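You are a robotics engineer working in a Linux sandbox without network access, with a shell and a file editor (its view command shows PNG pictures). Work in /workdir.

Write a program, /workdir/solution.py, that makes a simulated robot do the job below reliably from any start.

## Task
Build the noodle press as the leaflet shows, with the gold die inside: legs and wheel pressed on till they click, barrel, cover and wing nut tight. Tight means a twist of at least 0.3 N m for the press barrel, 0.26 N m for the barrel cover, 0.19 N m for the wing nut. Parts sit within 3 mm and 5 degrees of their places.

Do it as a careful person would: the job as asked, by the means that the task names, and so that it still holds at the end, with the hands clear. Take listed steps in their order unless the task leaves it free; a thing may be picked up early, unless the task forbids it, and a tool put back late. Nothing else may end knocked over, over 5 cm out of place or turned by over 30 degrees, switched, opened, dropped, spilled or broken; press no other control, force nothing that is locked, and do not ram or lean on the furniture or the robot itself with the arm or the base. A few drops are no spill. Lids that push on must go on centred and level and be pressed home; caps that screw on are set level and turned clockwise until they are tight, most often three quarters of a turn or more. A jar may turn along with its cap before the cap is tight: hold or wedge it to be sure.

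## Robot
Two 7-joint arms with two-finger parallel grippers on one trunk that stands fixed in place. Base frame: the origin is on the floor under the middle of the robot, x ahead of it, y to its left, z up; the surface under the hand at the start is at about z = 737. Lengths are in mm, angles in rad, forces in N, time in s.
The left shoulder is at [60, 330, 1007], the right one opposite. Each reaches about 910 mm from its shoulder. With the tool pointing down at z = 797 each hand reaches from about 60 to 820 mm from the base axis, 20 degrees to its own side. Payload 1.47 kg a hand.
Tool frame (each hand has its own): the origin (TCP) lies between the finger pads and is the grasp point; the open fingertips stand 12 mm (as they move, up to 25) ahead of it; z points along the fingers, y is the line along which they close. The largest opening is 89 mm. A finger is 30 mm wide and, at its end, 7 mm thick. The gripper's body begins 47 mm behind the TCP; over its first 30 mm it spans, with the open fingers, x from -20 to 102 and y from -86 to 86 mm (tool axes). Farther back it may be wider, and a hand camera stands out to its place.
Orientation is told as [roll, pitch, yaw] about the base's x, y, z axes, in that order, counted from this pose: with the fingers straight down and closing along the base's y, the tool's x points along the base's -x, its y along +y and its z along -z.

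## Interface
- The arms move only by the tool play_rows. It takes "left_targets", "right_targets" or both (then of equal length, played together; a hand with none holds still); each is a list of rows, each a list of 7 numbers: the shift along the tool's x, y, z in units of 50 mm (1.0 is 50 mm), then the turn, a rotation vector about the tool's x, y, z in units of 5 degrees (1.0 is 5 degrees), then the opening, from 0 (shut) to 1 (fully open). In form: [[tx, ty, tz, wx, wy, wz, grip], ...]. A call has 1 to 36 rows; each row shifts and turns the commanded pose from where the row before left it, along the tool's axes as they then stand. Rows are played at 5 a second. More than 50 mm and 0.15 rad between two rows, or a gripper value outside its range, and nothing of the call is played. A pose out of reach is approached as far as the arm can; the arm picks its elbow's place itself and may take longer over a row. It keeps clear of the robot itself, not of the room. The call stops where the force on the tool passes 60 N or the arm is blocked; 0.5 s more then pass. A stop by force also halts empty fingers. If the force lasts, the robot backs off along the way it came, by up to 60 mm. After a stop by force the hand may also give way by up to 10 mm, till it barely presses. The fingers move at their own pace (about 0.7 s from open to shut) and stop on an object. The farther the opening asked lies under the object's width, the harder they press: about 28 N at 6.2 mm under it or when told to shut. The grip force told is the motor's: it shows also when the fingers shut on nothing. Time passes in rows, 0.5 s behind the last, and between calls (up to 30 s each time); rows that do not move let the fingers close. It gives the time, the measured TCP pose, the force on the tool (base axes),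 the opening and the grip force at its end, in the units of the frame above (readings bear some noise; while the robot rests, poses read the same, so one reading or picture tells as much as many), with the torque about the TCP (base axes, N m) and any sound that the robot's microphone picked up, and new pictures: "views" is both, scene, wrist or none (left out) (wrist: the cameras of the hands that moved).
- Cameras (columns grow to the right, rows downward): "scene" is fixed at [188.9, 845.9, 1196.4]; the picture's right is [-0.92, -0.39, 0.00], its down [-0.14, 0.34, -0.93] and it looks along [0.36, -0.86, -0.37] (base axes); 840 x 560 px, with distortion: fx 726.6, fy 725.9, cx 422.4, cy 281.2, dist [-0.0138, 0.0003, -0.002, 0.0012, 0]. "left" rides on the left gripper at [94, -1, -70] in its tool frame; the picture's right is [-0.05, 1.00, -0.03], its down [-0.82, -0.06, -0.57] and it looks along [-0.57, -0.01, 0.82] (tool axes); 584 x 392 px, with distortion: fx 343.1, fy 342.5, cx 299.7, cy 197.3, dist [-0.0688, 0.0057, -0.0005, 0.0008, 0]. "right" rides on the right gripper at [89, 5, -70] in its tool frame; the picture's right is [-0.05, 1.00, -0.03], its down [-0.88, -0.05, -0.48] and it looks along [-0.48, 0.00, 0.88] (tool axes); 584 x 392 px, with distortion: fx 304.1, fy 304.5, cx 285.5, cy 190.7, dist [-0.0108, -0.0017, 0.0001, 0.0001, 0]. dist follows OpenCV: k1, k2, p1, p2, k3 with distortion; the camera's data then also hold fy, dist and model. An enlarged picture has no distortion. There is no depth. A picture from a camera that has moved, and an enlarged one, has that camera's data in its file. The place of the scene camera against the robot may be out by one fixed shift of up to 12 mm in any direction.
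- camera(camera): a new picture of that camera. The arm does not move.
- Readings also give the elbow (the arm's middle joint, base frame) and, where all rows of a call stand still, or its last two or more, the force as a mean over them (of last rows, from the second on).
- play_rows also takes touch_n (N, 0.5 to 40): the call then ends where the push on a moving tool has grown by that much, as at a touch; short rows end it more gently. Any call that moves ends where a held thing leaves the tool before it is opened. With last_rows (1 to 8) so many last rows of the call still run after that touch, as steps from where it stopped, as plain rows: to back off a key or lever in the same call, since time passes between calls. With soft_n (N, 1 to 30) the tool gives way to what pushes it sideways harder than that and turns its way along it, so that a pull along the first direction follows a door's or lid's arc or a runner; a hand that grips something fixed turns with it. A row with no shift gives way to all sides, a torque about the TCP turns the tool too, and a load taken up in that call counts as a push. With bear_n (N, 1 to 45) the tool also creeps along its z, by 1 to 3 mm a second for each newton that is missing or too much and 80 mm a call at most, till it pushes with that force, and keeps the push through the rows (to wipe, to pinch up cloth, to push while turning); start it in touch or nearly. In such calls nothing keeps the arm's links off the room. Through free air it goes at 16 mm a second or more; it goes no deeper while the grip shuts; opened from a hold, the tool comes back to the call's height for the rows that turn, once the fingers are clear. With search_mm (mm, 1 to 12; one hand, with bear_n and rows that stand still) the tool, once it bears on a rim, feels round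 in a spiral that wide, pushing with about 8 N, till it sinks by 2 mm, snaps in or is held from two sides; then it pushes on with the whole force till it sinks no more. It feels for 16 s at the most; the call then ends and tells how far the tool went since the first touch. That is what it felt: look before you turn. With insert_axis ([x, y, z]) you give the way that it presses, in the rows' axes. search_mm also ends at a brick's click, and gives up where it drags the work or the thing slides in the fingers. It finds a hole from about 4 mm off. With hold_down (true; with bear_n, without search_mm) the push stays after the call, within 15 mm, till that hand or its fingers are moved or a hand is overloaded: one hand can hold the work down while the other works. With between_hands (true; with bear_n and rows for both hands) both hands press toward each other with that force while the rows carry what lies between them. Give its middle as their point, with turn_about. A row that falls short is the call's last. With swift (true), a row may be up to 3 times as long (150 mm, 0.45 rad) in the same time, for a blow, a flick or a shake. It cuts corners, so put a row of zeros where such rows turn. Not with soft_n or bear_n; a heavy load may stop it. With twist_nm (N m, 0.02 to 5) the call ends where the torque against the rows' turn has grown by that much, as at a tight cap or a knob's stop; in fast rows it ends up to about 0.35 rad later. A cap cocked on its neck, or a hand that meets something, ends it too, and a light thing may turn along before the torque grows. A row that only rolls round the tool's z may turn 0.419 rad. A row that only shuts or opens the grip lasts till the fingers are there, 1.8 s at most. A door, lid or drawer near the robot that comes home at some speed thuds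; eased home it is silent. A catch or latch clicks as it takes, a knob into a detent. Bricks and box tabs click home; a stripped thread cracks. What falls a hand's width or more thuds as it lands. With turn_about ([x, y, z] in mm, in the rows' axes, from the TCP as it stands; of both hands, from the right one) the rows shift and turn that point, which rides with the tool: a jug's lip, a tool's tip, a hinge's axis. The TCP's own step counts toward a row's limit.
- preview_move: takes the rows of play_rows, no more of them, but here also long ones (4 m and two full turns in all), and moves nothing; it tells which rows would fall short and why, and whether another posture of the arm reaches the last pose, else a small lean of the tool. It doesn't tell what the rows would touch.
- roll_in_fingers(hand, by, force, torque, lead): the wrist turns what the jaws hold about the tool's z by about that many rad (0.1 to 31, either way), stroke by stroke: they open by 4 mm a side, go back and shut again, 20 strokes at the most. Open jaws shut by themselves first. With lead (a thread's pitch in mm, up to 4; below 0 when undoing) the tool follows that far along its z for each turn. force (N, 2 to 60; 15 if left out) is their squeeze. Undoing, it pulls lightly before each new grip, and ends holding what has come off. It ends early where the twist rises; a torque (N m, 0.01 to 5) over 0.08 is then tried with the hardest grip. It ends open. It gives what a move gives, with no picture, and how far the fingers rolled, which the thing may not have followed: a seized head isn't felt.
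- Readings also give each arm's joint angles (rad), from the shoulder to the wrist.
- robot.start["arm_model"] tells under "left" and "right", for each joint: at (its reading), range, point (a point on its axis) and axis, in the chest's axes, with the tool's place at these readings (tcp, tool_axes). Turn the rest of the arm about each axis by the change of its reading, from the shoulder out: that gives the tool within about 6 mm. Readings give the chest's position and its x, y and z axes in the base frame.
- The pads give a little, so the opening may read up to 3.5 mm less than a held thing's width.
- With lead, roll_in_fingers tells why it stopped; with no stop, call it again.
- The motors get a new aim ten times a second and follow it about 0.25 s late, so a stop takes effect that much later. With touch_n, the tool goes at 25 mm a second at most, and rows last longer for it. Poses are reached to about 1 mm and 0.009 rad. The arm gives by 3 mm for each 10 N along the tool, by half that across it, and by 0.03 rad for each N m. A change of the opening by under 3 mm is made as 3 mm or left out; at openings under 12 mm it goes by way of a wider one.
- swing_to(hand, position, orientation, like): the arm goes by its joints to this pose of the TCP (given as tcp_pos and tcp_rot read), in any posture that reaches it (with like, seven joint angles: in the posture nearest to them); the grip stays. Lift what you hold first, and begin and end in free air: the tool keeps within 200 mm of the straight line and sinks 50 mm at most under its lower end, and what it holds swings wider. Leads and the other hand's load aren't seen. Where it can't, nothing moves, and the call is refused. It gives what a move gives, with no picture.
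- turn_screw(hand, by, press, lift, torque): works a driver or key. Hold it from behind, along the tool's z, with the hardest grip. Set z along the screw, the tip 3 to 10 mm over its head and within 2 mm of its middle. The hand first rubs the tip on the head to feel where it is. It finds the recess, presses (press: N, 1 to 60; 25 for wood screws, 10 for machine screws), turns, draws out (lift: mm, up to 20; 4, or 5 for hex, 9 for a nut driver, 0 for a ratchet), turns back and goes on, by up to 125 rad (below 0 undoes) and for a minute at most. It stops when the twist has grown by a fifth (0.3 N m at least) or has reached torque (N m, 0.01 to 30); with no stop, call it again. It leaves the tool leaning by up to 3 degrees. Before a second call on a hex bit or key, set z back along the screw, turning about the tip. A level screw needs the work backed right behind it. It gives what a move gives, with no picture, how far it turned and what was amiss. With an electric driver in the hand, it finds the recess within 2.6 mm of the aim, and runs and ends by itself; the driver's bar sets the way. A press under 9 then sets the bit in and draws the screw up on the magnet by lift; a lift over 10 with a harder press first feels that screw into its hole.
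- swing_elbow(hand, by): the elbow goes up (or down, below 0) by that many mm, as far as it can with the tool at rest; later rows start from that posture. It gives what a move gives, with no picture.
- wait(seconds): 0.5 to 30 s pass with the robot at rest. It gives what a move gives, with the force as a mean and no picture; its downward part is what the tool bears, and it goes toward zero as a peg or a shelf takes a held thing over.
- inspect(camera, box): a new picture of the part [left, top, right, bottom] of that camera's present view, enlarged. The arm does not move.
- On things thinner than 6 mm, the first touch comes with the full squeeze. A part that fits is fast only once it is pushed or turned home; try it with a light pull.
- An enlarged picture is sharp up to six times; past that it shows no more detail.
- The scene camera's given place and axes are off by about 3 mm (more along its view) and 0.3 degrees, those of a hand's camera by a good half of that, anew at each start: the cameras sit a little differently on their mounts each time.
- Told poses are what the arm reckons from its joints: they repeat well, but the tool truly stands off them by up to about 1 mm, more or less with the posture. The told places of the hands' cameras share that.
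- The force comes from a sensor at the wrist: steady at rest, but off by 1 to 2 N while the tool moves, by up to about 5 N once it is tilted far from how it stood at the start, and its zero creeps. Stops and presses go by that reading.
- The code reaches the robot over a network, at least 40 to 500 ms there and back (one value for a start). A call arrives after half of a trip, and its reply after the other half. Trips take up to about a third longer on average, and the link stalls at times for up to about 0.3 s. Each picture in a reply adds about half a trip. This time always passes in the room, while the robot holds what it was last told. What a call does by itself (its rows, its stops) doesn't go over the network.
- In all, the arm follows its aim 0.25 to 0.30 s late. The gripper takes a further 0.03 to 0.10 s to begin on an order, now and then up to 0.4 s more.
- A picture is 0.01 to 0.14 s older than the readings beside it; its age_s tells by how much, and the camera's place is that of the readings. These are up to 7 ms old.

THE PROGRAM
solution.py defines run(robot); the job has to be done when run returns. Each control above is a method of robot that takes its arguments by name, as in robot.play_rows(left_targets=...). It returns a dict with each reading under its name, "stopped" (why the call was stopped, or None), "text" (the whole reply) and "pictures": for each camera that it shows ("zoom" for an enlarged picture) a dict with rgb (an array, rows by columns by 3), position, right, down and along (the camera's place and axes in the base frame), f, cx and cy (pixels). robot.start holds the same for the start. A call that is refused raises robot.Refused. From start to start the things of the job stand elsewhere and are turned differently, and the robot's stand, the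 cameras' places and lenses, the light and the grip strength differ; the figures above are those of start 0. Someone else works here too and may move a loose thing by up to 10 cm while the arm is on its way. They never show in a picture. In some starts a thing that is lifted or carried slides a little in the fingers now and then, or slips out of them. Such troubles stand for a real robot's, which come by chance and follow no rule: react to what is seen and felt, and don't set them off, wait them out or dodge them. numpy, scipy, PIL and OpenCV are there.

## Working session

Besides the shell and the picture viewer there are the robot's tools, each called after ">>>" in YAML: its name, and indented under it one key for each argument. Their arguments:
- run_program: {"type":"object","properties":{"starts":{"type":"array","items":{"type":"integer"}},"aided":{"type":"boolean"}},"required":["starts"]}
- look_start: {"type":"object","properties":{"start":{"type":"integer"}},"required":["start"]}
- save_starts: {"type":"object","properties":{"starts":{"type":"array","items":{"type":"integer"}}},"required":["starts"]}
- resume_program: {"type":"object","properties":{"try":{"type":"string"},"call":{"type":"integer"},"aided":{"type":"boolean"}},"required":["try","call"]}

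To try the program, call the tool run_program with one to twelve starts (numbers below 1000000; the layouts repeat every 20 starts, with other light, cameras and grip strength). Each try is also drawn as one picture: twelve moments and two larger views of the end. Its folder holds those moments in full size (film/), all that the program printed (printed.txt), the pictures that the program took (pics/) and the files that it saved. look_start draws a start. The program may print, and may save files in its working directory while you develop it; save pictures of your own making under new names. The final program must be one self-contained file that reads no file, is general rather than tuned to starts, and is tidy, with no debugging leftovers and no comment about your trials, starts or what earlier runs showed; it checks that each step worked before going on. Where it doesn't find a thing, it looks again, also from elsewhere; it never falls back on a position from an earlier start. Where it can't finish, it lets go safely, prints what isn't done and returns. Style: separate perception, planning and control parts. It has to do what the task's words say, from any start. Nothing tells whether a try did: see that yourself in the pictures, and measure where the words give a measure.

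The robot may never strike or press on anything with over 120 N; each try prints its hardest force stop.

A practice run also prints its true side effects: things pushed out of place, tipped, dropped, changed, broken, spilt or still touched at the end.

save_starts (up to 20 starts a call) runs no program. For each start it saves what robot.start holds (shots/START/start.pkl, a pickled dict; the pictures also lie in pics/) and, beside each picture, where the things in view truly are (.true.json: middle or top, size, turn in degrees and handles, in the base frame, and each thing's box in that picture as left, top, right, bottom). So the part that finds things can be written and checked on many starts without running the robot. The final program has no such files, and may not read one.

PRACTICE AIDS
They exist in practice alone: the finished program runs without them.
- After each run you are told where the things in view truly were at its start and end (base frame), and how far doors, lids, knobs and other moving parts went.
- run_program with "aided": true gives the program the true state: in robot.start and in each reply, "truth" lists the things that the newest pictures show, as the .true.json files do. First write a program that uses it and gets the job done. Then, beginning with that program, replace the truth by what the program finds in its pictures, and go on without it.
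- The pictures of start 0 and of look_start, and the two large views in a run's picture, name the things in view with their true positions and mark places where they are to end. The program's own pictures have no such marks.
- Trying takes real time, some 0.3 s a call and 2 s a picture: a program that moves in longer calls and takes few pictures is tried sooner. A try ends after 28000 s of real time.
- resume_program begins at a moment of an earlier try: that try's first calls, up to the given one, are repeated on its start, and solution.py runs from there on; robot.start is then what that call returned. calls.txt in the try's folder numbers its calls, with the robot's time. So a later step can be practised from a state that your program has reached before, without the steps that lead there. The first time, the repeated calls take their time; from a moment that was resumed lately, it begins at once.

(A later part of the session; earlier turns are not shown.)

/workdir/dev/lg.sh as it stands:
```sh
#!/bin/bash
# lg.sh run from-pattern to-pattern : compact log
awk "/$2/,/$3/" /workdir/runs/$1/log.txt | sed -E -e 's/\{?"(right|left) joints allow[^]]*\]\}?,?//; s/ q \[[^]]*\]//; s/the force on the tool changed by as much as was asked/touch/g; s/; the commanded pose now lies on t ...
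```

View /workdir/pics/a.png

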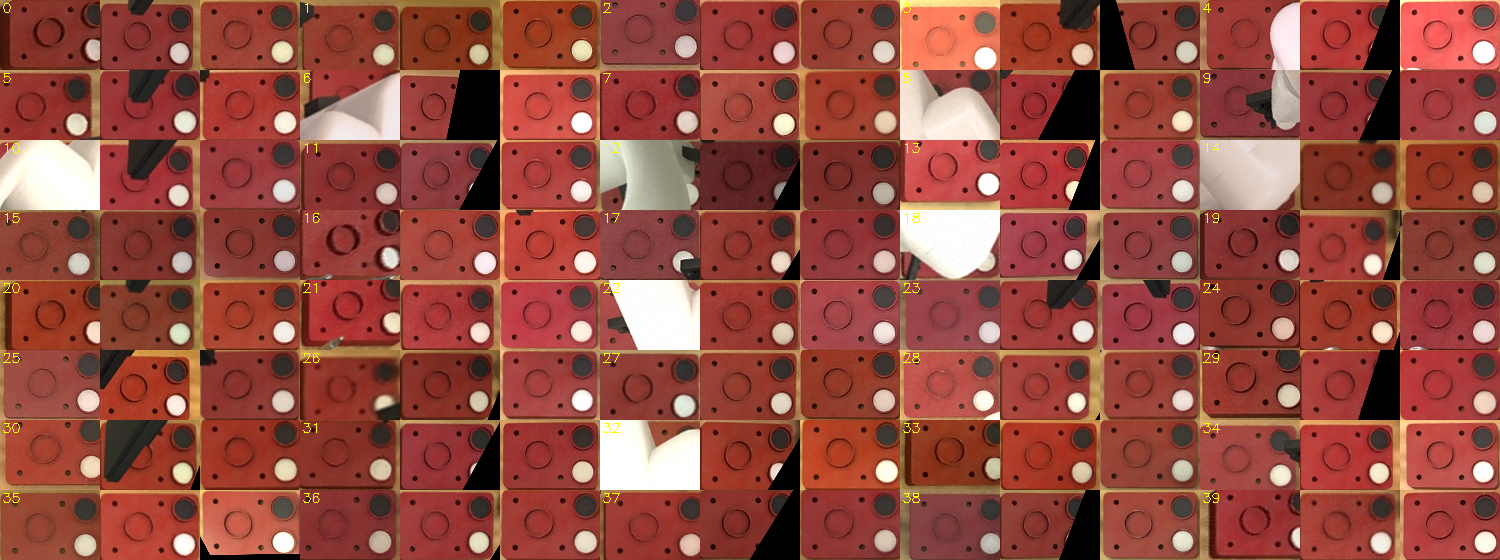

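View /workdir/pics/b.png

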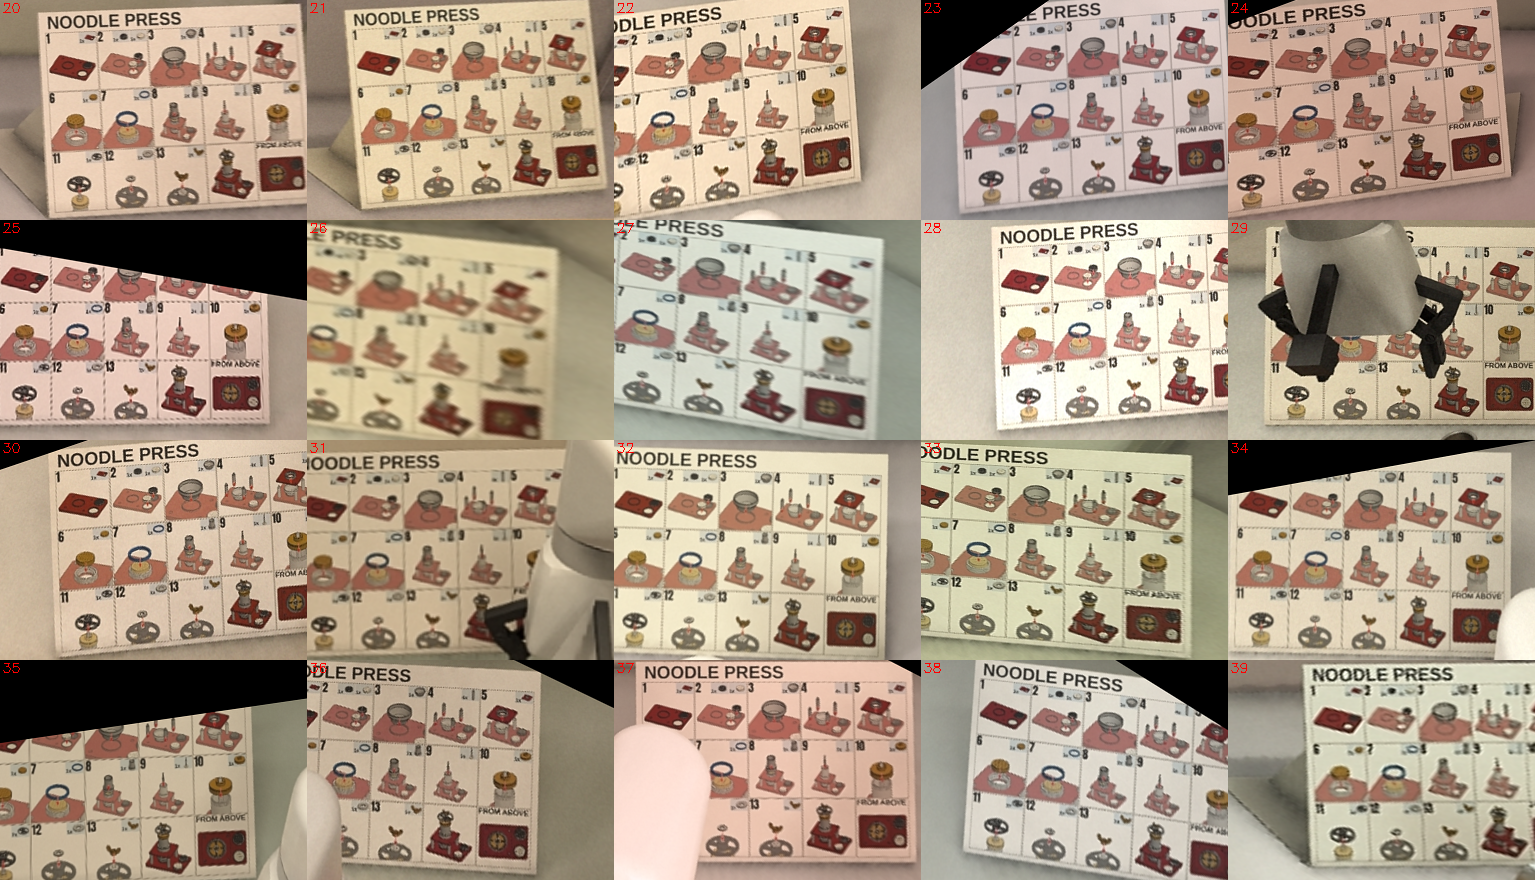

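>>> run_program:
  starts: [70,79,63,74]
  aided: true

```text
start 70: the program ran to its end; ended at 1545 s after 854 calls; force stops 0; side effects: none; picture: runs/022_start70/film.png
truly, at the start (base frame, mm): catch bowl middle [751.0, 284.0, 763.0], turned -5.0 degrees; collar plate middle [717.0, 133.0, 767.0], turned -76.0 degrees; gold noodle die middle [562.0, -282.0, 759.0], turned -87.0 degrees; sealing ring middle [621.0, 273.0, 757.0], turned -87.0 degrees; press piston middle [720.0, -318.0, 809.0], turned -4.0 degrees; washer middle [651.0, -302.0, 754.0], turned 113.0 degrees; white noodle die middle [558.0, -208.0, 759.0], turned -87.0 degrees; black noodle die middle [566.0, -355.0, 759.0], turned -87.0 degrees; press leg middle [536.0, 200.0, 788.0], turned 41.0 degrees; press leg middle [539.0, 150.0, 788.0], turned -87.0 degrees; press leg middle [541.0, 101.0, 788.0], turned -16.0 degrees; press leg middle [544.0, 52.0, 788.0], turned -87.0 degrees; press barrel middle [726.0, -248.0, 788.0], turned 120.0 degrees; barrel cover middle [787.0, -397.0, 758.0], turned -115.0 degrees; hand wheel middle [634.0, -407.0, 756.0], turned 50.0 degrees; wing nut middle [517.0, -49.0, 753.0], turned 98.0 degrees
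truly, at the end (base frame, mm): catch bowl middle [688.0, -53.0, 777.0], turned 26.0 degrees; collar plate middle [688.0, -54.0, 828.0], turned -87.0 degrees; gold noodle die middle [688.0, -53.0, 840.0], turned -42.0 degrees; sealing ring middle [688.0, -53.0, 842.0], turned 3.0 degrees; press piston middle [687.0, -53.0, 909.0], turned 51.0 degrees; washer middle [687.0, -54.0, 957.0], turned 26.0 degrees; white noodle die middle [657.0, -149.0, 765.0], turned -67.0 degrees; black noodle die middle [728.0, -145.0, 765.0], turned -34.0 degrees; press leg middle [733.0, -4.0, 788.0], turned -1.0 degrees; press leg middle [639.0, -8.0, 788.0], turned -151.0 degrees; press leg middle [738.0, -98.0, 788.0], turned 110.0 degrees; press leg middle [644.0, -103.0, 788.0], turned -91.0 degrees; press barrel middle [688.0, -54.0, 869.0], turned 68.0 degrees; barrel cover middle [688.0, -54.0, 914.0], turned 169.0 degrees; hand wheel middle [687.0, -53.0, 945.0], turned 173.0 degrees; wing nut middle [687.0, -53.0, 969.0], turned 48.0 degrees
clock 1545.5 real 5031 calls 854 tight [0.68, 0.62, 0.51] ['leg 1@130: it slipped out of the fingers', 'leg 1@149: it slipped out of the fingers', 'relay leg 1', 'leg 1@168: the fingers missed it', 'relay leg 1', 'relay wing nut', 'wing nut@638: no hand can get at it', 'relay wing nut']

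start 79: the program ran to its end; ended at 1463 s after 778 calls; force stops 0; side effects: none; picture: runs/022_start79/film.png
truly, at the start (base frame, mm): catch bowl middle [730.0, 255.0, 760.0], turned -75.0 degrees; collar plate middle [652.0, 96.0, 764.0], turned 73.0 degrees; gold noodle die middle [483.0, -303.0, 756.0], turned -76.0 degrees; sealing ring middle [597.0, 224.0, 754.0], turned -94.0 degrees; press piston middle [708.0, -342.0, 805.0], turned 123.0 degrees; washer middle [560.0, -340.0, 752.0], turned 82.0 degrees; white noodle die middle [479.0, -238.0, 756.0], turned -94.0 degrees; black noodle die middle [470.0, -382.0, 756.0], turned -94.0 degrees; press leg middle [505.0, 162.0, 784.0], turned 139.0 degrees; press leg middle [502.0, 114.0, 784.0], turned 114.0 degrees; press leg middle [499.0, 66.0, 784.0], turned -6.0 degrees; press leg middle [475.0, 27.0, 782.0], turned -37.0 degrees; press barrel middle [694.0, -276.0, 772.0], turned 7.0 degrees; barrel cover middle [690.0, -481.0, 755.0], turned 34.0 degrees; hand wheel middle [573.0, -423.0, 753.0], turned 166.0 degrees; wing nut middle [444.0, -120.0, 750.0], turned 15.0 degrees
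truly, at the end (base frame, mm): catch bowl middle [624.0, -102.0, 773.0], turned -37.0 degrees; collar plate middle [623.0, -102.0, 824.0], turned -4.0 degrees; sealing ring middle [623.0, -102.0, 837.0], turned 97.0 degrees; press piston middle [623.0, -102.0, 904.0], turned 93.0 degrees; washer middle [623.0, -102.0, 951.0], turned 23.0 degrees; white noodle die middle [583.0, -192.0, 762.0], turned -137.0 degrees; black noodle die middle [652.0, -197.0, 762.0], turned -29.0 degrees; press leg middle [580.0, -53.0, 785.0], turned 60.0 degrees; press leg middle [673.0, -59.0, 785.0], turned 93.0 degrees; press leg middle [574.0, -146.0, 785.0], turned 7.0 degrees; press leg middle [667.0, -152.0, 785.0], turned -128.0 degrees; press barrel middle [623.0, -102.0, 864.0], turned 82.0 degrees; barrel cover middle [623.0, -102.0, 908.0], turned 21.0 degrees; hand wheel middle [623.0, -102.0, 939.0], turned -163.0 degrees; wing nut middle [623.0, -102.0, 963.0], turned 43.0 degrees
clock 1462.8 real 4535 calls 778 tight [0.96, 0.66, 0.41] ['leg 1@131: it slipped out of the fingers', 'relay leg 1', 'relay barrel', 'washer@574: it slipped out of the fingers', 'relay wing nut']

start 63: the program ran to its end; ended at 1305 s after 693 calls; force stops 0; side effects: none; picture: runs/022_start63/film.png
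truly, at the start (base frame, mm): catch bowl middle [559.0, -432.0, 777.0], turned -101.0 degrees; collar plate middle [619.0, 58.0, 781.0], turned -125.0 degrees; gold noodle die middle [475.0, -342.0, 773.0], turned -86.0 degrees; sealing ring middle [527.0, 207.0, 771.0], turned -86.0 degrees; press piston middle [666.0, -391.0, 822.0], turned -111.0 degrees; washer middle [564.0, -360.0, 769.0], turned -72.0 degrees; white noodle die middle [471.0, -269.0, 773.0], turned -86.0 degrees; black noodle die middle [480.0, -414.0, 773.0], turned -86.0 degrees; press leg middle [444.0, 134.0, 802.0], turned -29.0 degrees; press leg middle [447.0, 85.0, 802.0], turned 115.0 degrees; press leg middle [450.0, 37.0, 802.0], turned 64.0 degrees; press leg middle [431.0, -8.0, 799.0], turned -12.0 degrees; press barrel middle [638.0, -299.0, 802.0], turned 82.0 degrees; barrel cover middle [666.0, -463.0, 772.0], turned -171.0 degrees; hand wheel middle [628.0, 209.0, 770.0], turned -109.0 degrees; wing nut middle [417.0, -121.0, 767.0], turned 171.0 degrees
truly, at the end (base frame, mm): collar plate middle [597.0, -114.0, 841.0], turned -177.0 degrees; gold noodle die middle [598.0, -114.0, 853.0], turned -87.0 degrees; sealing ring middle [598.0, -113.0, 855.0], turned -149.0 degrees; press piston middle [597.0, -114.0, 922.0], turned -90.0 degrees; washer middle [596.0, -113.0, 969.0], turned -50.0 degrees; white noodle die middle [568.0, -209.0, 779.0], turned -100.0 degrees; black noodle die middle [638.0, -205.0, 779.0], turned -40.0 degrees; press leg middle [548.0, -71.0, 802.0], turned -110.0 degrees; press leg middle [554.0, -164.0, 802.0], turned 79.0 degrees; press leg middle [641.0, -65.0, 802.0], turned 39.0 degrees; press leg middle [647.0, -158.0, 802.0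], turned -93.0 degrees; press barrel middle [597.0, -114.0, 882.0], turned -102.0 degrees; barrel cover middle [597.0, -114.0, 926.0], turned -1.0 degrees; hand wheel middle [597.0, -114.0, 957.0], turned -31.0 degrees; wing nut middle [597.0, -114.0, 981.0], turned 26.0 degrees
clock 1304.5 real 4270 calls 693 tight [0.59, 0.62, 0.46] ['wing nut@537: it slipped out of the fingers']

start 74: the program ran to its end; ended at 1661 s after 768 calls; force stops 0; side effects: none; picture: runs/022_start74/film.png
truly, at the start (base frame, mm): catch bowl middle [590.0, 365.0, 757.0], turned 53.0 degrees; collar plate middle [576.0, 238.0, 761.0], turned 26.0 degrees; gold noodle die middle [475.0, -163.0, 753.0], turned -84.0 degrees; sealing ring middle [507.0, 366.0, 751.0], turned -84.0 degrees; press piston middle [653.0, -224.0, 801.0], turned -98.0 degrees; washer middle [561.0, -178.0, 749.0], turned 96.0 degrees; white noodle die middle [468.0, -94.0, 753.0], turned -84.0 degrees; black noodle die middle [482.0, -233.0, 753.0], turned -84.0 degrees; press leg middle [430.0, 293.0, 781.0], turned 157.0 degrees; press leg middle [434.0, 246.0, 781.0], turned -84.0 degrees; press leg middle [439.0, 200.0, 781.0], turned 70.0 degrees; press leg middle [443.0, 153.0, 781.0], turned 28.0 degrees; press barrel middle [677.0, -119.0, 768.0], turned 166.0 degrees; barrel cover middle [739.0, -289.0, 749.0], turned 36.0 degrees; hand wheel middle [566.0, -248.0, 750.0], turned 73.0 degrees; wing nut middle [563.0, -149.0, 748.0], turned 27.0 degrees
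truly, at the end (base frame, mm): catch bowl middle [585.0, 60.0, 770.0], turned 25.0 degrees; collar plate middle [585.0, 59.0, 819.0], turned 6.0 degrees; sealing ring middle [586.0, 59.0, 832.0], turned -105.0 degrees; press piston middle [586.0, 59.0, 896.0], turned -74.0 degrees; washer middle [585.0, 59.0, 942.0], turned 37.0 degrees; white noodle die middle [560.0, -33.0, 759.0], turned -57.0 degrees; black noodle die middle [627.0, -26.0, 759.0], turned -49.0 degrees; press leg middle [625.0, 108.0, 781.0], turned 127.0 degrees; press leg middle [536.0, 99.0, 781.0], turned -163.0 degrees; press leg middle [634.0, 19.0, 781.0], turned -29.0 degrees; press leg middle [545.0, 10.0, 781.0], turned 39.0 degrees; press barrel middle [585.0, 59.0, 858.0], turned -113.0 degrees; barrel cover middle [585.0, 59.0, 900.0], turned 128.0 degrees; hand wheel middle [586.0, 59.0, 930.0], turned 105.0 degrees; wing nut middle [586.0, 59.0, 953.0], turned 147.0 degrees
clock 1660.7 real 5226 calls 768 tight [0.82, 0.5, 0.49] ['relay wing nut', "wing nut@597: it doesn't go into its seat", 'relay wing nut']
```

```bash
cd /workdir; dev/lg.sh 022_start70 '== leg 1' '^  \. 170 ' | cut -c1-210 | grep -v "follow\|swin"; echo; dev/lg.sh 022_start79 '== leg 1' '^  \. 132 ' | cut -c1-230
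```

```text
== leg 1 mount call 118 clock 164.3 real 239
  . 119 166.9 l 8 [565.4 94.4 912.8] [0.000 -0.005 2.878] F [-0.2 -0.6 0.2] T [0.09 -0.03 0.00] w 88.8 0.0 
  . 121 170.4 l 14 [534.0 77.5 912.8] [-0.005 0.003 1.311] F [-0.2 -0.1 -0.1] T [0.02 -0.02 0.00] w 88.8 0.0 
 recognise [120, 122] leg 1 0.82 [541.6 101.5 789.2] t0.1 err[0.6 0.5 1.2] T0 guess [541.2 101.9 788.8] [ 0.03 -0.05 -0.26]
 plan right cost 2.7 lean 8 x 0 bite 9.0 arc 0
  . 123 174.8 l 14 [310.0 430.3 1088.5] [0.004 0.003 3.140] F [-0.3 -0.3 -0.2] T [0.06 -0.05 -0.01] w 88.8 0.1 
  . 124 179.2 r 19 [543.7 91.6 869.1] [0.000 0.138 -1.333] F [-0.2 0.2 0.1] T [-0.02 -0.02 0.02] w 25.5 0.1 
 track 125 leg 1 0.77 [540.8 101.8 789.2] t0.1 err[-0.2 0.8 1.2] T0 moved [-0.8 0.3 0.1]
  . 126 180.4 r 2 [543.3 93.6 859.1] [-0.007 0.143 -1.335] F [-0.5 0.3 0.4] T [-0.05 -0.05 0.01] w 25.5 0.0 
  . 127 182.8 r 9 touch_n=6 [541.7 99.6 814.7] [0.001 0.138 -1.327] F [-0.2 0.1 0.2] T [-0.01 -0.01 0.02] w 25.5 0.1 
  . 128 183.8 r 1 [541.6 99.7 814.9] [0.001 0.140 -1.325] F [-0.3 0.3 0.4] T [-0.04 -0.02 0.02] w 15.5 28.2 
  . 129 185.2 r 4 [541.6 99.6 837.4] [0.001 0.140 -1.327] F [-0.2 0.2 -0.3] T [-0.03 0.00 0.01] w 15.5 27.9 
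  . 130 186.7 r 23 [553.8 87.2 924.0] [-0.004 0.141 -1.393] F [-0.3 0.2 0.0] T [-0.01 -0.02 0.01] w 0.0 23.0 {'stopped': 'stopped in row 5 : the held thing left the tool; the commanded pose is now the measured 
!! SETBACK it slipped out of the fingers
  . 131 187.7 r 1 [554.1 86.8 923.9] [-0.002 0.140 -1.393] F [-0.2 0.2 0.3] T [-0.03 -0.02 0.02] w 10.8 0.1 
  . 132 191.3 r 15 touch_n=8 [555.8 78.2 988.7] [-0.002 0.140 -1.393] F [-0.3 0.2 0.1] T [-0.01 -0.03 0.02] w 10.8 0.0 
  . 133 198.1 r 30 [636.6 -169.8 1016.5] [0.005 -0.003 1.047] F [-0.2 0.3 0.1] T [-0.04 -0.01 0.02] w 88.8 0.0 
  . 135 202.5 r 18 [730.7 -101.3 1033.8] [-0.088 0.236 3.133] F [-0.4 0.3 0.1] T [-0.04 -0.03 0.02] w 88.8 0.1 
  . 138 209.5 l 16 [570.2 70.5 908.5] [0.002 -0.004 2.358] F [0.1 -0.3 -0.2] T [0.05 0.01 0.00] w 88.8 0.1 
  . 140 213.1 l 14 [573.0 106.4 908.5] [0.003 0.002 -2.360] F [0.0 -0.2 0.0] T [0.04 -0.01 0.00] w 88.8 0.0 
 recognise [139, 141] leg 1 0.84 [541.1 102.1 789.0] t0.2 err[0.1 0.1 1.0] T0 guess [553.3 89.4 784.3] [ 0.05 -0.09 -0.33]
 plan right cost 2.7 lean 8 x 0 bite 9.0 arc 0
  . 142 218.1 l 13 [309.6 429.4 1086.2] [0.002 -0.002 -3.138] F [-0.4 -0.1 -0.3] T [0.02 -0.05 0.00] w 88.8 0.0 
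  . 143 222.7 r 20 [544.0 93.1 869.2] [0.002 0.143 -1.145] F [-0.3 0.4 0.0] T [-0.06 -0.03 0.01] w 26.0 0.0 
 track 144 leg 1 0.80 [540.4 102.2 789.4] t0.2 err[-0.6 0.2 1.4] T0 moved [-0.7 0.1 0.4]
  . 145 223.9 r 2 [543.9 94.6 859.4] [0.002 0.141 -1.145] F [-0.2 0.2 0.4] T [-0.03 -0.02 0.02] w 26.0 0.1 
  . 146 226.3 r 9 touch_n=6 [541.5 100.7 814.9] [0.002 0.141 -1.145] F [-0.3 0.3 0.0] T [-0.04 -0.04 0.01] w 26.0 0.0 
  . 147 227.3 r 1 [541.6 100.6 815.2] [0.002 0.143 -1.145] F [-0.3 0.3 0.4] T [-0.03 -0.04 0.01] w 15.5 28.3 
  . 148 228.7 r 4 [541.4 100.7 837.0] [0.002 0.141 -1.145] F [-0.4 0.1 -0.1] T [-0.02 -0.04 0.01] w 15.5 27.8 
  . 149 231.1 r 25 [607.0 34.2 900.5] [-0.004 0.122 -1.534] F [-0.3 0.4 0.3] T [-0.06 -0.04 0.02] w 0.0 22.7 {'stopped': 'stopped in row 10 : the held thing left the tool; the commanded pose is now the measured
!! SETBACK it slipped out of the fingers
  . 150 232.2 r 1 [606.8 34.0 900.1] [-0.004 0.121 -1.534] F [-0.3 0.3 0.3] T [-0.04 -0.03 0.02] w 10.8 0.1 
  . 151 235.8 r 15 touch_n=8 [607.5 25.8 965.2] [-0.004 0.121 -1.534] F [-0.4 0.3 0.0] T [-0.04 -0.04 0.02] w 10.8 0.1 
  . 152 242.3 r 29 [635.7 -169.7 1017.2] [0.000 -0.002 1.043] F [-0.4 0.3 0.0] T [-0.03 -0.04 0.03] w 88.8 0.0 
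  . 154 246.8 r 18 [731.2 -101.3 1033.0] [-0.094 0.230 3.135] F [-0.2 0.6 0.0] T [-0.07 -0.01 0.00] w 88.8 0.1 
  . 157 254.6 l 18 [623.5 16.1 908.3] [-0.002 0.000 2.358] F [-0.2 -0.2 -0.2] T [0.04 -0.04 0.00] w 88.8 0.1 
  . 159 258.2 l 14 [625.8 52.6 908.8] [0.002 0.000 -2.362] F [-0.1 -0.3 -0.1] T [0.04 -0.02 -0.01] w 88.8 0.0 
 recognise [158, 160] leg 1 0.83 [598.0 16.5 754.2] t90.6 err[1.0 0.5 1.2] T90 guess [606.8 35.6 784.3] [-0.11  0.26 -0.16]
 plan NONE
 relay left cost 7.9 lean -92 x -26 bite 7.0 arc 0 w 30.4
  . 161 263.5 l 5 [605.9 48.6 827.0] [-0.003 -0.003 -2.578] F [-0.2 -0.6 0.1] T [0.09 -0.03 -0.01] w 40.8 0.1 
 track 162 leg 1 0.84 [597.5 16.8 753.8] t90.5 err[0.5 0.8 0.8] T90 moved [-0.5 0.3 -0.4]
  . 163 264.5 l 1 [605.8 48.6 819.3] [0.002 0.000 -2.578] F [-0.4 -0.4 -0.4] T [0.08 -0.06 0.00] w 40.8 0.1 
  . 164 266.9 l 9 touch_n=6 [606.2 48.2 774.9] [0.003 0.002 -2.578] F [-0.8 0.1 2.0] T [-0.02 -0.11 -0.02] w 40.8 0.0 
  . 165 268.2 l 8 touch_n=2 [605.9 48.4 774.7] [0.007 0.003 -2.578] F [-0.5 0.2 0.4] T [0.02 -0.05 0.00] w 40.8 0.0 ST 4 : touch",  }
  . 166 270.2 l 1 [605.1 48.9 775.0] [0.000 -0.002 -2.578] F [-0.4 -0.3 0.0] T [0.04 -0.06 -0.02] w 0.0 17.9 
  . 167 271.8 l 1 [605.1 48.9 775.0] [0.000 -0.002 -2.578] F [-0.5 -0.3 -0.1] T [0.05 -0.07 -0.01] w 40.0 0.0 
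  . 168 275.4 l 15 touch_n=8 [605.0 48.8 839.6] [0.000 -0.002 -2.578] F [-0.7 -0.3 -0.6] T [0.05 -0.11 -0.01] w 40.0 0.0 
!! SETBACK the fingers missed it
  . 169 279.4 l 16 [308.7 429.5 1088.2] [-0.004 0.005 3.140] F [-0.4 -0.4 -0.5] T [0.08 -0.06 -0.01] w 40.0 0.1 

== leg 1 mount call 119 clock 169.7 real 258
  . 120 172.1 l 7 [500.5 12.5 911.7] [-0.002 0.002 2.616] F [0.1 0.0 0.2] T [0.00 0.01 -0.01] w 88.4 0.0 
  . 122 175.7 l 14 [462.4 0.9 912.1] [-0.002 -0.003 1.051] F [0.3 0.1 0.2] T [-0.02 0.04 0.00] w 88.4 0.0 
 recognise [121, 123] leg 1 0.84 [475.6 26.5 782.8] t0.1 err[0.6 -0.5 0.8] T0 guess [476.4 26.2 781.5] [ 0.04 -0.01 -0.3 ]
 plan right cost 1.0 lean -0 x 0 bite 14.0 arc 0
  . 124 180.2 l 16 [311.3 430.8 1086.6] [0.005 -0.002 3.142] F [0.3 -0.2 0.2] T [0.04 0.03 0.00] w 88.4 0.1 
  . 125 184.3 r 17 [475.1 27.1 858.2] [-0.002 -0.003 -2.192] F [-0.5 -0.3 -0.2] T [0.06 -0.06 0.01] w 24.8 0.1 
 track 126 leg 1 0.89 [476.5 26.7 783.5] t0.4 err[1.5 -0.3 1.5] T0 moved [0.9 0.1 0.7]
  . 127 185.5 r 2 [477.1 26.9 849.5] [0.009 -0.004 -2.183] F [-0.6 -0.1 -0.1] T [0.03 -0.08 0.01] w 24.8 0.0 
  . 128 188.1 r 10 touch_n=6 [476.0 27.5 804.6] [-0.002 0.004 -2.192] F [-0.5 -0.1 0.0] T [0.03 -0.07 0.00] w 24.8 0.1 
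  . 129 189.2 r 1 [476.0 27.5 804.8] [-0.002 0.004 -2.192] F [-0.6 -0.2 0.1] T [0.06 -0.07 0.01] w 15.6 28.1 
  . 130 190.6 r 4 [476.4 27.0 826.6] [-0.002 0.004 -2.194] F [-0.5 -0.3 -0.8] T [0.05 -0.08 0.00] w 15.6 27.9 
  . 131 192.4 r 18 [547.7 -40.2 870.7] [-0.004 -0.004 -2.773] F [-0.7 -0.4 -0.6] T [0.07 -0.10 0.00] w 0.0 22.7 {'stopped': 'stopped in row 7 : the held thing left the tool; the commanded pose is now the measured one',  'stopped i
!! SETBACK it slipped out of the fingers
  . 132 193.5 r 1 [548.0 -40.1 871.1] [-0.002 -0.002 -2.773] F [-0.6 -0.3 -0.2] T [0.05 -0.09 0.00] w 10.8 0.1 
```

```bash
cd /workdir; for r in runs/0{15,16,17,18,19,20,21,22}_*; do [ -f $r/log.txt ] && awk -v r=${r##*/} '/^== /{s=$2" "$3} /^  \./{l=$2" t="$3} /slipped out/{printf "%s: %s %s\n", r,s,l}' $r/log.txt; done; echo; dev/lg.sh 022_start79 '^  \. 568 ' '^  \. 575 ' | cut -c1-200; echo;  dev/lg.sh 022_start63 '== wing nut' '^  \. 538 ' | cut -c1-200 | tail -12
```

```text
016_start40: barrel mount 440 t=660.3
016_start50: gold die 290 t=469.2
017_start50: trial 3 144 t=253.2
017_start50: trial 5 174 t=317.5
017_start50: trial 9 217 t=409.7
018_start13: trial 2 161 t=314.0
019_start50: trial 2 161 t=301.9
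019_start50: trial 2 162 t=303.4
019_start50: trial 3 178 t=341.1
020_start39: leg 4 228 t=340.3
020_start39: sealing ring 359 t=534.3
020_start39: sealing ring 360 t=535.8
020_start64: sealing ring 302 t=468.7
020_start64: sealing ring 326 t=510.3
021_start46: cover mount 391 t=717.1
022_start63: wing nut 537 t=966.6
022_start70: leg 1 130 t=186.7
022_start70: leg 1 149 t=231.1
022_start79: leg 1 131 t=192.4
022_start79: washer mount 574 t=1051.3

  . 568 1043.5 r 21 [560.7 -341.0 828.3] [-0.003 -0.004 -2.213] F [0.3 -0.5 0.4] T [0.09 0.04 -0.01] w 32.8 0.0 
 track 569 washer 0.85 [560.3 -342.2 752.3] t0.1 err[0.3 -1.2 0.3] T0 moved [0.2 -0.8 0.2]
  . 570 1044.7 r 2 [560.4 -342.2 818.5] [-0.004 0.003 -2.215] F [0.1 -0.7 0.2] T [0.10 0.01 0.00] w 32.8 0.1 
  . 571 1047.3 r 10 touch_n=6 [560.5 -342.9 773.0] [-0.004 0.003 -2.215] F [0.2 -0.6 0.3] T [0.10 0.03 -0.01] w 32.8 0.1 
  . 572 1048.4 r 1 [560.6 -342.2 773.8] [-0.004 0.003 -2.215] F [0.2 -0.6 0.3] T [0.10 0.03 -0.01] w 22.0 27.7 
  . 573 1049.8 r 4 [560.6 -342.5 796.3] [-0.003 0.003 -2.213] F [0.2 -0.5 0.2] T [0.10 0.03 -0.01] w 22.0 27.9 
  . 574 1051.3 r 21 [572.8 -293.4 842.0] [0.000 -0.002 -2.309] F [0.1 -0.6 0.2] T [0.11 0.01 -0.01] w 0.0 22.8 {'stopped': 'stopped in row 5 : the held thing left the tool; the commanded pose is now t
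!! SETBACK it slipped out of the fingers
  . 575 1052.3 r 1 [572.9 -293.3 841.9] [0.000 0.000 -2.309] F [0.1 -0.7 0.1] T [0.12 0.01 -0.01] w 10.8 0.1 

  . 685 1287.1 r 2 [595.5 -113.7 999.4] [-0.007 -0.002 -3.058] F [-0.1 -1.8 0.4] T [0.23 -0.03 0.47] w 15.0 28.0 
 screw True 0.46
  . 686 1288.4 r 1 [595.5 -113.7 999.4] [-0.007 -0.002 -3.075] F [-0.3 -1.5 0.2] T [0.23 -0.05 0.00] w 46.9 0.1 
  . 687 1292.0 r 15 touch_n=8 [595.7 -113.8 1064.4] [-0.007 -0.002 -3.075] F [-0.3 -1.3 0.5] T [0.20 -0.05 0.01] w 46.9 0.0 
  . 688 1293.1 l 1 [598.0 -107.1 954.5] [-0.019 -1.307 -1.812] F [0.3 -0.3 -0.7] T [-0.08 0.05 -0.05] w 88.7 0.2 
  . 689 1296.9 l 15 touch_n=8 [614.2 -46.8 971.1] [-0.019 -1.307 -1.813] F [0.2 -0.2 -0.9] T [-0.11 0.04 -0.03] w 88.7 0.1 
 track 690 wheel 0.86 [595.9 -113.9 956.5] t0.1 err[-1.1 0.1 -0.5] T0 moved [-1.2 0.3 -1.2]
 track 691 nut 0.54 [595.7 -114.1 979.3] t2.3 err[-1.3 -0.1 -1.7] T0 moved [-0.2 -0.2 -0.8]
 seated True [-0.2 -0.2 -7.1]
 seated True [-0.2 -0.2 -7.1]
  . 692 1301.6 l 17 [311.5 431.1 1087.6] [-0.002 0.002 -3.142] F [0.2 -0.2 -0.8] T [0.04 0.01 -0.01] w 88.7 0.1 
  . 693 1304.5 swin r 1 [310.1 -429.9 1087.3] [0.002 0.002 3.140] F [-0.3 -1.4 0.4] T [0.21 -0.05 0.01] w 46.9 0.0 
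```

```bash
cd /workdir; dev/lg.sh 022_start70 '== wing nut mount' '== wing nut tighten' | grep -v '^  \.' | cut -c1-170; echo; dev/lg.sh 022_start74 '== wing nut mount' '== wing nut tighten' | awk '!/^  \./ || ($2>=563 && $2<=600) || $2>=650' | cut -c1-230
```

```text
== wing nut mount call 607 clock 1085.2 real 2456
 recognise [609, 611] wing nut 0.81 [518.2 -51.3 751.4] t90.1 err[-0.8 -0.3 -1.6] T90 guess [517.5 -48.2 752.5] [ 0.09 -0.75 -0.66]
 plan NONE
 relay left cost 7.1 lean -180 x 0 bite 6.8 arc 0 w 20.2
 track 614 nut 0.86 [518.5 -50.4 752.9] t90.4 err[-0.5 0.6 -0.1] T90 moved [0.3 0.9 0.3]
 recognise [625, 627] wing nut 0.83 [604.5 132.3 752.2] t90.7 err[-0.5 0.3 -0.8] T90 guess [604.6 132.2 752.9] [ 0.09 -0.8  -0.63]
 track 629 nut 0.84 [603.6 132.0 751.7] t90.7 err[-1.4 0.0 -1.3] T90 moved [-0.8 -0.3 -0.9]
 recognise [636, 638] wing nut 0.85 [603.0 137.4 751.4] t90.2 err[-0.0 1.4 -1.6] T90 guess [606.8 134.6 751.7] [ 0.07 -0.73 -0.65]
 plan NONE
!! SETBACK no hand can get at it
 follow [641, 643] 0.69 [0.0 0.0 0.0]
 recognise [646, 648] wing nut 0.88 [603.0 137.2 752.1] t90.4 err[0.0 1.2 -0.9] T90 guess [603.0 137.4 752.7] [ 0.08 -0.76 -0.72]
 plan NONE
 relay left cost 7.3 lean 180 x -0 bite 6.8 arc 0 w 20.3
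 track 650 nut 0.87 [603.3 137.9 751.1] t90.1 err[0.3 1.9 -1.9] T90 moved [0.3 0.7 -1.6]
 recognise [661, 663] wing nut 0.84 [605.8 131.5 751.6] t90.2 err[-0.2 0.5 -1.4] T90 guess [605.8 132.2 751.1] [ 0.07 -0.74 -0.63]
 track 665 nut 0.85 [605.0 130.9 751.8] t90.2 err[-1.0 -0.1 -1.2] T90 moved [-0.7 -0.6 -0.8]
 recognise [672, 674] wing nut 0.84 [609.4 129.4 751.6] t119.0 err[-0.6 0.4 -0.4] T119 guess [608.7 130.1 751.7] [ 0.09 -0.79 -0.55]
 plan left cost 17.4 lean 118 x -8 bite 2.0 arc 0
 track 676 nut 0.88 [609.3 129.0 752.0] t119.1 err[-0.7 0.0 0.0] T119 moved [-0.2 -0.4 0.3]
 track 683 nut 0.85 [687.0 -51.6 1017.2] t1.0 err[-0.0 -0.6 -0.8] T1 moved [0.3 -0.0 -0.1]
 track 684 wheel 0.00 [687.6 -53.1 944.3] t0.0 err[-1.4 -0.1 -0.7] T0 moved [0.0 0.0 0.0]
 insert to [686.3 -30.9 976.8]
 inserted True off [1.0 -0.1 2.2]
 track 692 wheel 0.81 [688.9 -53.7 944.4] t0.0 err[0.9 -0.7 -0.6] T0 moved [1.3 -0.6 0.1]
 track 693 nut 0.86 [688.9 -52.8 976.9] t0.8 err[0.9 0.2 -1.1] T0 moved [0.0 0.9 2.2]
 seated True [0.0 0.9 2.2]
 seated True [0.0 0.9 2.2]
== wing nut tighten call 693 clock 1249.4 real 2730

== wing nut mount call 533 clock 1070.2 real 2424
 recognise [535, 537] wing nut 0.82 [564.3 -147.7 747.1] t90.4 err[-0.7 0.3 0.1] T90 guess [562.5 -148.7 743.9] [ 0.08 -0.51 -0.42]
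 plan NONE
 relay right cost 10.0 lean 180 x -11 bite -1.5 arc 0 w 9.5
 track 539 nut 0.83 [564.7 -147.8 747.8] t90.8 err[-0.3 0.2 0.8] T90 moved [0.5 -0.2 0.4]
 recognise [549, 551] wing nut 0.82 [651.3 -158.2 746.9] t90.2 err[-0.7 -0.2 -0.1] T90 guess [649.6 -153.7 747.9] [ 0.07 -0.51 -0.33]
 track 553 nut 0.85 [651.5 -157.8 746.4] t90.0 err[-0.5 0.2 -0.6] T90 moved [0.2 0.4 -1.1]
 recognise [560, 562] wing nut 0.83 [650.5 -162.2 744.9] t118.8 err[-0.5 -0.2 -1.1] T119 guess [650.9 -161.4 746.5] [ 0.1  -0.56 -0.66]
 plan right cost 17.2 lean 118 x -8 bite 2.0 arc 0
  . 563 1138.3 r 14 [658.1 -173.2 821.0] [0.009 -0.014 2.058] F [-0.2 -0.4 -0.6] T [0.07 -0.04 0.00] w 45.1 0.1 
 track 564 nut 0.86 [650.7 -161.5 745.2] t118.6 err[-0.3 0.5 -0.8] T119 moved [0.2 0.6 -1.3]
  . 565 1139.9 r 1 [657.2 -172.3 813.3] [0.007 -0.014 2.058] F [-0.3 -0.7 -0.4] T [0.11 -0.06 0.01] w 45.1 0.2 
  . 566 1142.9 r 10 touch_n=6 [655.5 -172.6 767.8] [0.017 -0.011 2.058] F [0.0 -0.5 -0.1] T [0.08 -0.02 0.01] w 45.1 0.0 
  . 567 1145.1 r 8 touch_n=2 [655.9 -172.6 763.8] [0.017 -0.011 2.058] F [-0.7 -0.9 0.6] T [0.12 -0.06 0.00] w 45.1 0.1 ST 7 : touch",  }
  . 568 1146.8 r 1 [656.0 -172.4 765.1] [0.014 -0.016 2.061] F [2.1 -0.3 2.2] T [0.07 -0.13 0.01] w 35.5 28.2 
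  . 569 1148.5 r 4 [655.6 -172.6 785.7] [0.018 -0.018 2.061] F [-0.4 -0.5 -0.4] T [0.08 -0.06 0.00] w 35.5 28.1 
  . 570 1156.0 r 33 [592.3 37.5 1002.2] [3.138 1.087 1.925] F [0.0 -0.2 -0.6] T [0.05 0.02 0.00] w 34.4 27.7 
 track 571 nut 0.49 [583.7 58.8 998.0] t8.2 err[-2.3 0.8 -1.0] T14 moved [-0.4 -0.5 -3.1]
 track 572 wheel 0.00 [584.4 58.9 929.8] t0.3 err[-0.6 -0.1 -0.2] T0 moved [0.0 0.0 0.0]
 insert to [593.0 38.5 965.8]
  . 573 1159.2 r 2 [592.6 39.5 992.3] [-3.030 1.218 2.032] F [0.1 -0.5 -0.7] T [0.04 0.00 -0.01] w 34.4 28.0 
  . 574 1160.7 r 3 [593.8 38.5 976.9] [-3.007 1.220 2.052] F [0.0 -0.4 -0.6] T [0.04 0.01 -0.01] w 34.4 27.9 
  . 575 1162.5 r 15 touch_n=3 [593.5 38.5 974.1] [-3.005 1.220 2.054] F [0.0 -0.4 0.1] T [0.07 0.02 -0.02] w 34.4 27.6 ST 5 : touch",  }
  . 576 1164.1 r 13 touch_n=4 [593.4 38.7 974.1] [-3.005 1.220 2.054] F [0.0 -0.2 0.2] T [0.09 0.04 -0.02] w 34.4 28.4 ST 4 : touch",  }
  . 577 1181.6 r 8 bear_n=6 search_mm=2.5 insert_axis=[-0.9 0.0 -0.3] [594.8 38.7 974.2] [-3.002 1.217 2.049] F [-2.8 0.4 3.4] T [0.16 0.12 0.02] w 34.4 27.6  'the right tool went since the first touch': [1.5, -0.2, 0.0]}
  . 578 1183.1 r 13 touch_n=4 [595.2 38.3 974.2] [-3.011 1.225 2.052] F [-0.4 0.0 0.2] T [0.12 0.05 -0.02] w 34.4 28.3 ST 4 : touch",  }
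 inserted False off [2.1 -0.3 8.4]
  . 579 1185.4 r 7 [596.2 37.5 1008.4] [-3.011 1.225 2.051] F [0.0 -0.5 -0.8] T [0.05 0.02 -0.03] w 34.4 27.8 
 track 580 nut 0.54 [588.0 56.6 1001.5] t2.5 err[-2.0 -0.4 -0.5] T13 moved [0.4 -1.3 0.4]
 track 581 wheel 0.00 [584.4 58.9 929.8] t0.3 err[-1.6 -0.1 -0.2] T0 moved [0.0 0.0 0.0]
 insert to [592.9 39.6 964.7]
  . 582 1187.7 r 2 [593.1 39.2 991.0] [-2.962 1.183 2.094] F [-0.1 -0.6 -0.5] T [0.02 0.02 -0.04] w 34.4 28.2 
  . 583 1189.2 r 3 [592.6 39.7 974.7] [-2.960 1.185 2.096] F [0.0 -0.5 -0.7] T [0.05 0.02 -0.01] w 34.4 28.3 
  . 584 1191.0 r 14 touch_n=3 [592.7 40.6 972.8] [-2.960 1.183 2.096] F [-0.3 -0.3 0.4] T [0.04 0.02 -0.04] w 34.4 27.5 ST 5 : touch",  }
  . 585 1192.7 r 13 touch_n=4 [592.6 40.7 972.8] [-2.960 1.183 2.096] F [0.0 -0.4 0.3] T [0.06 0.02 -0.02] w 34.4 27.7 ST 4 : touch",  }
  . 586 1210.1 r 8 bear_n=6 search_mm=2.5 insert_axis=[-0.9 0.1 -0.4] [591.2 43.4 972.6] [-2.962 1.187 2.098] F [-1.8 -4.0 4.8] T [0.09 0.09 0.03] w 33.9 28.1  'the right tool went since the first touch': [-1.5, 3.2, -0.2]}
  . 587 1211.7 r 12 touch_n=4 [591.1 43.5 972.4] [-2.969 1.183 2.096] F [-1.6 -2.7 0.5] T [0.02 0.04 0.04] w 33.9 28.3 ST 4 : touch",  }
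 inserted False off [-1.8 3.9 7.8]
  . 588 1214.0 r 7 [591.2 44.5 1007.2] [-2.946 1.185 2.109] F [-0.2 -0.3 -0.6] T [0.04 0.01 -0.04] w 33.9 28.0 
 track 589 nut 0.59 [584.1 61.8 1001.9] t3.5 err[-0.9 -2.2 -0.1] T12 moved [1.3 -2.0 0.9]
 track 590 wheel 0.00 [584.4 58.9 929.8] t0.3 err[-0.6 -1.1 -0.2] T0 moved [0.0 0.0 0.0]
 insert to [591.7 41.4 962.7]
  . 591 1216.3 r 2 [591.5 41.3 987.9] [-2.922 1.129 2.129] F [0.1 -0.2 -0.5] T [0.03 -0.01 0.01] w 33.9 28.2 
  . 592 1217.8 r 3 [591.7 42.2 973.8] [-2.924 1.129 2.129] F [0.0 -0.1 -0.5] T [0.05 0.00 0.01] w 33.9 28.0 
  . 593 1219.6 r 15 touch_n=3 [591.7 42.1 971.6] [-2.928 1.126 2.122] F [0.0 -0.5 0.4] T [0.01 0.01 -0.02] w 33.9 28.0 ST 5 : touch",  }
  . 594 1221.2 r 13 touch_n=4 [592.0 41.9 971.6] [-2.929 1.126 2.124] F [-0.3 -0.4 0.3] T [0.06 0.04 -0.06] w 33.9 27.7 ST 4 : touch",  }
  . 595 1238.7 r 8 bear_n=6 search_mm=4 insert_axis=[-0.9 0.1 -0.4] [588.8 35.0 968.0] [-2.934 1.107 2.130] F [3.5 3.6 5.2] T [0.16 0.04 -0.08] w 33.9 28.4  'the right tool went since the first touch': [-3.0, -7.1, -3.7]}
  . 596 1240.3 r 11 touch_n=4 [589.2 35.3 968.0] [-2.939 1.112 2.124] F [1.6 2.1 0.3] T [0.09 0.02 -0.09] w 33.9 27.9 ST 4 : touch",  }
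 inserted False off [-2.7 -6.0 5.6]
  . 597 1242.6 r 7 [587.3 34.3 1005.0] [-2.934 1.112 2.134] F [-0.3 -0.3 -0.6] T [0.03 0.02 -0.05] w 33.9 28.2 
!! SETBACK it doesn't go into its seat
  . 598 1249.5 r 30 [656.9 -172.9 800.8] [0.011 -0.012 2.061] F [-0.3 -0.6 -0.2] T [0.10 -0.04 0.00] w 33.9 28.1 
  . 599 1253.6 r 15 touch_n=3 [655.7 -172.9 765.3] [0.011 -0.012 2.061] F [-0.2 -0.7 0.0] T [0.09 -0.05 0.02] w 33.9 28.0 ST 15 : touch",  }
  . 600 1254.9 r 1 [655.7 -172.9 765.2] [0.011 -0.012 2.061] F [-0.1 -0.5 -0.4] T [0.09 -0.02 0.02] w 44.5 0.0 
 follow [605, 607] 0.70 [0.0 0.0 0.0]
 recognise [611, 613] wing nut 0.84 [646.3 -161.3 746.8] t90.1 err[-0.7 -0.3 -0.2] T90 guess [650.1 -162.3 750.1] [ 0.08 -0.51 -0.43]
 plan NONE
 relay right cost 7.2 lean -90 x -3 bite 2.9 arc 0 w 29.4
 track 615 nut 0.86 [646.2 -161.5 746.3] t90.0 err[-0.8 -0.5 -0.7] T90 moved [-0.1 -0.3 -1.1]
 recognise [626, 628] wing nut 0.84 [651.5 -159.1 746.8] t89.3 err[-0.5 -0.1 -0.2] T90 guess [653.4 -159.1 748.0] [ 0.09 -0.52 -0.48]
 track 630 nut 0.87 [651.1 -159.2 747.0] t88.9 err[-0.9 -0.2 0.0] T90 moved [-0.4 -0.2 -0.6]
 recognise [637, 639] wing nut 0.86 [654.9 -159.4 745.5] t119.0 err[-0.1 -0.4 -0.5] T119 guess [654.8 -159.5 746.6] [ 0.1  -0.53 -0.56]
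 plan right cost 17.2 lean 118 x -8 bite 2.0 arc 0
 track 641 nut 0.85 [654.6 -158.9 745.8] t118.8 err[-0.4 0.1 -0.2] T119 moved [-0.3 0.5 -0.6]
 track 648 nut 0.85 [584.9 57.6 1001.0] t0.6 err[-1.1 0.6 -0.0] T1 moved [-0.2 -0.5 0.2]
 track 649 wheel 0.00 [584.4 58.9 929.8] t0.3 err[-0.6 -0.1 -0.2] T0 moved [0.0 0.0 0.0]
 insert to [592.4 38.2 959.4]
  . 650 1370.7 r 2 [592.6 37.9 985.4] [3.134 1.078 1.920] F [-0.2 -0.5 -0.7] T [0.04 0.03 -0.03] w 35.5 27.9 
  . 651 1372.1 r 3 [592.5 38.7 970.7] [3.124 1.087 1.909] F [-0.4 -0.6 -0.8] T [0.04 0.04 -0.07] w 35.5 28.3 
  . 652 1374.8 r 15 touch_n=3 [592.8 38.4 962.5] [3.128 1.086 1.911] F [0.2 -0.2 0.3] T [0.06 0.04 0.00] w 35.5 28.5 ST 10 : touch",  }
 inserted True off [0.4 0.1 3.0]
  . 653 1376.1 r 1 [592.8 38.3 962.4] [3.128 1.086 1.911] F [0.1 -0.4 -0.6] T [0.06 0.00 0.00] w 46.1 0.0 
  . 654 1379.7 r 14 touch_n=8 [612.9 -15.9 968.1] [3.126 1.086 1.911] F [-0.1 -0.1 -0.5] T [0.07 0.03 -0.01] w 46.1 0.0 
 track 655 wheel 0.79 [584.5 58.6 930.5] t0.3 err[-1.5 -0.4 0.5] T0 moved [0.1 -0.2 0.7]
 track 656 nut 0.82 [585.0 57.6 961.7] t0.6 err[-1.0 -1.4 -0.3] T0 moved [0.5 -1.1 2.5]
 seated True [0.5 -1.1 2.5]
 seated True [0.5 -1.1 2.5]
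== wing nut tighten call 656 clock 1379.7 real 3241
```

```bash
cd /workdir; for r in runs/0{16,20,21,22}_*; do [ -f $r/log.txt ] && awk -v r=${r##*/} '/^== /{s=$2" "$3} /^  \./{l=$0} /slipped out/{print r,s,l}' $r/log.txt; done | sed -E 's/ F \[.* w / w /; s/ q \[.*stopped.: .stopped in / /; s/; the comm.*//; s/ q \[.*//' | cut -c1-200; cat dev/extra.py | head -40
```

```text
016_start40 barrel mount   . 440 660.3 play r 32 [394.6 -5.9 840.1] [-0.274 -0.455 -0.494] w 0.0 22.9 row 3 (right hand): the held thing left the tool
016_start50 gold die   . 290 469.2 play r 4 [562.1 -281.5 803.9] [-0.007 0.002 -2.845] w 0.0 17.5 row 4 (right hand): the held thing left the tool
020_start39 leg 4   . 228 340.3 play r 14 [539.1 34.4 845.6] [-0.002 0.003 -2.983] w 0.0 22.4 row 7 (right hand): the held thing left the tool
020_start39 sealing ring   . 359 534.3 play l 9 touch_n=4 [622.7 -100.6 853.5] [-0.002 0.127 2.813] w 54.4 19.9 row 2 (left hand): the held thing left the tool
020_start39 sealing ring   . 360 535.8 play l 20 [617.5 -51.9 897.2] [-0.010 0.105 2.513] w 52.8 0.1 row 5 (left hand): the held thing left the tool
020_start64 sealing ring   . 302 468.7 play l 14 touch_n=3 [612.3 -93.2 859.3] [-0.010 -0.005 2.264] w 53.5 1.8 row 5 (left hand): the held thing left the tool
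020_start64 sealing ring   . 326 510.3 play l 14 touch_n=3 [612.2 -92.3 855.7] [0.007 0.019 2.264] w 53.9 2.7 row 8 (left hand): the held thing left the tool
021_start46 cover mount   . 391 717.1 play r 28 [627.7 -424.8 859.0] [-0.002 -0.004 2.593] w 0.0 21.6 row 7 (right hand): the held thing left the tool
022_start63 wing nut   . 537 966.6 play r 18 [475.3 -130.6 954.4] [-0.004 -0.005 -2.962] w 0.0 22.9 row 8 (right hand): the held thing left the tool
022_start70 leg 1   . 130 186.7 play r 23 [553.8 87.2 924.0] [-0.004 0.141 -1.393] w 0.0 23.0 row 5 (right hand): the held thing left the tool
022_start70 leg 1   . 149 231.1 play r 25 [607.0 34.2 900.5] [-0.004 0.122 -1.534] w 0.0 22.7 row 10 (right hand): the held thing left the tool
022_start79 leg 1   . 131 192.4 play r 18 [547.7 -40.2 870.7] [-0.004 -0.004 -2.773] w 0.0 22.7 row 7 (right hand): the held thing left the tool
022_start79 washer mount   . 574 1051.3 play r 21 [572.8 -293.4 842.0] [0.000 -0.002 -2.309] w 0.0 22.8 row 5 (right hand): the held thing left the tool
ATTEMPTS=4
@_wrap(Arm,'screw')
def _(old,self,c,arc,t):
    r=old(self,c,arc,t)
    if r:
        w=self.opening; self.release(); self.grip(w,88); T=[]
        for k in range(6): self.move(self.circling(c,-.025),rest=1); T.append(self.twist(c))
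        print(_S['step'],'undo',_f(T,2)); T=[]
        for k in range(22):
            self.move(self.circling(c,.025),rest=1); T.append(self.twist(c)); h=self.link.readings.pop('heard',None)
            if h: T.append(99); print(h)
            if T[-1]>(t if _S['step']=='barrel' else 2): break
        print(' redo',_f(T,2))
    return r
```

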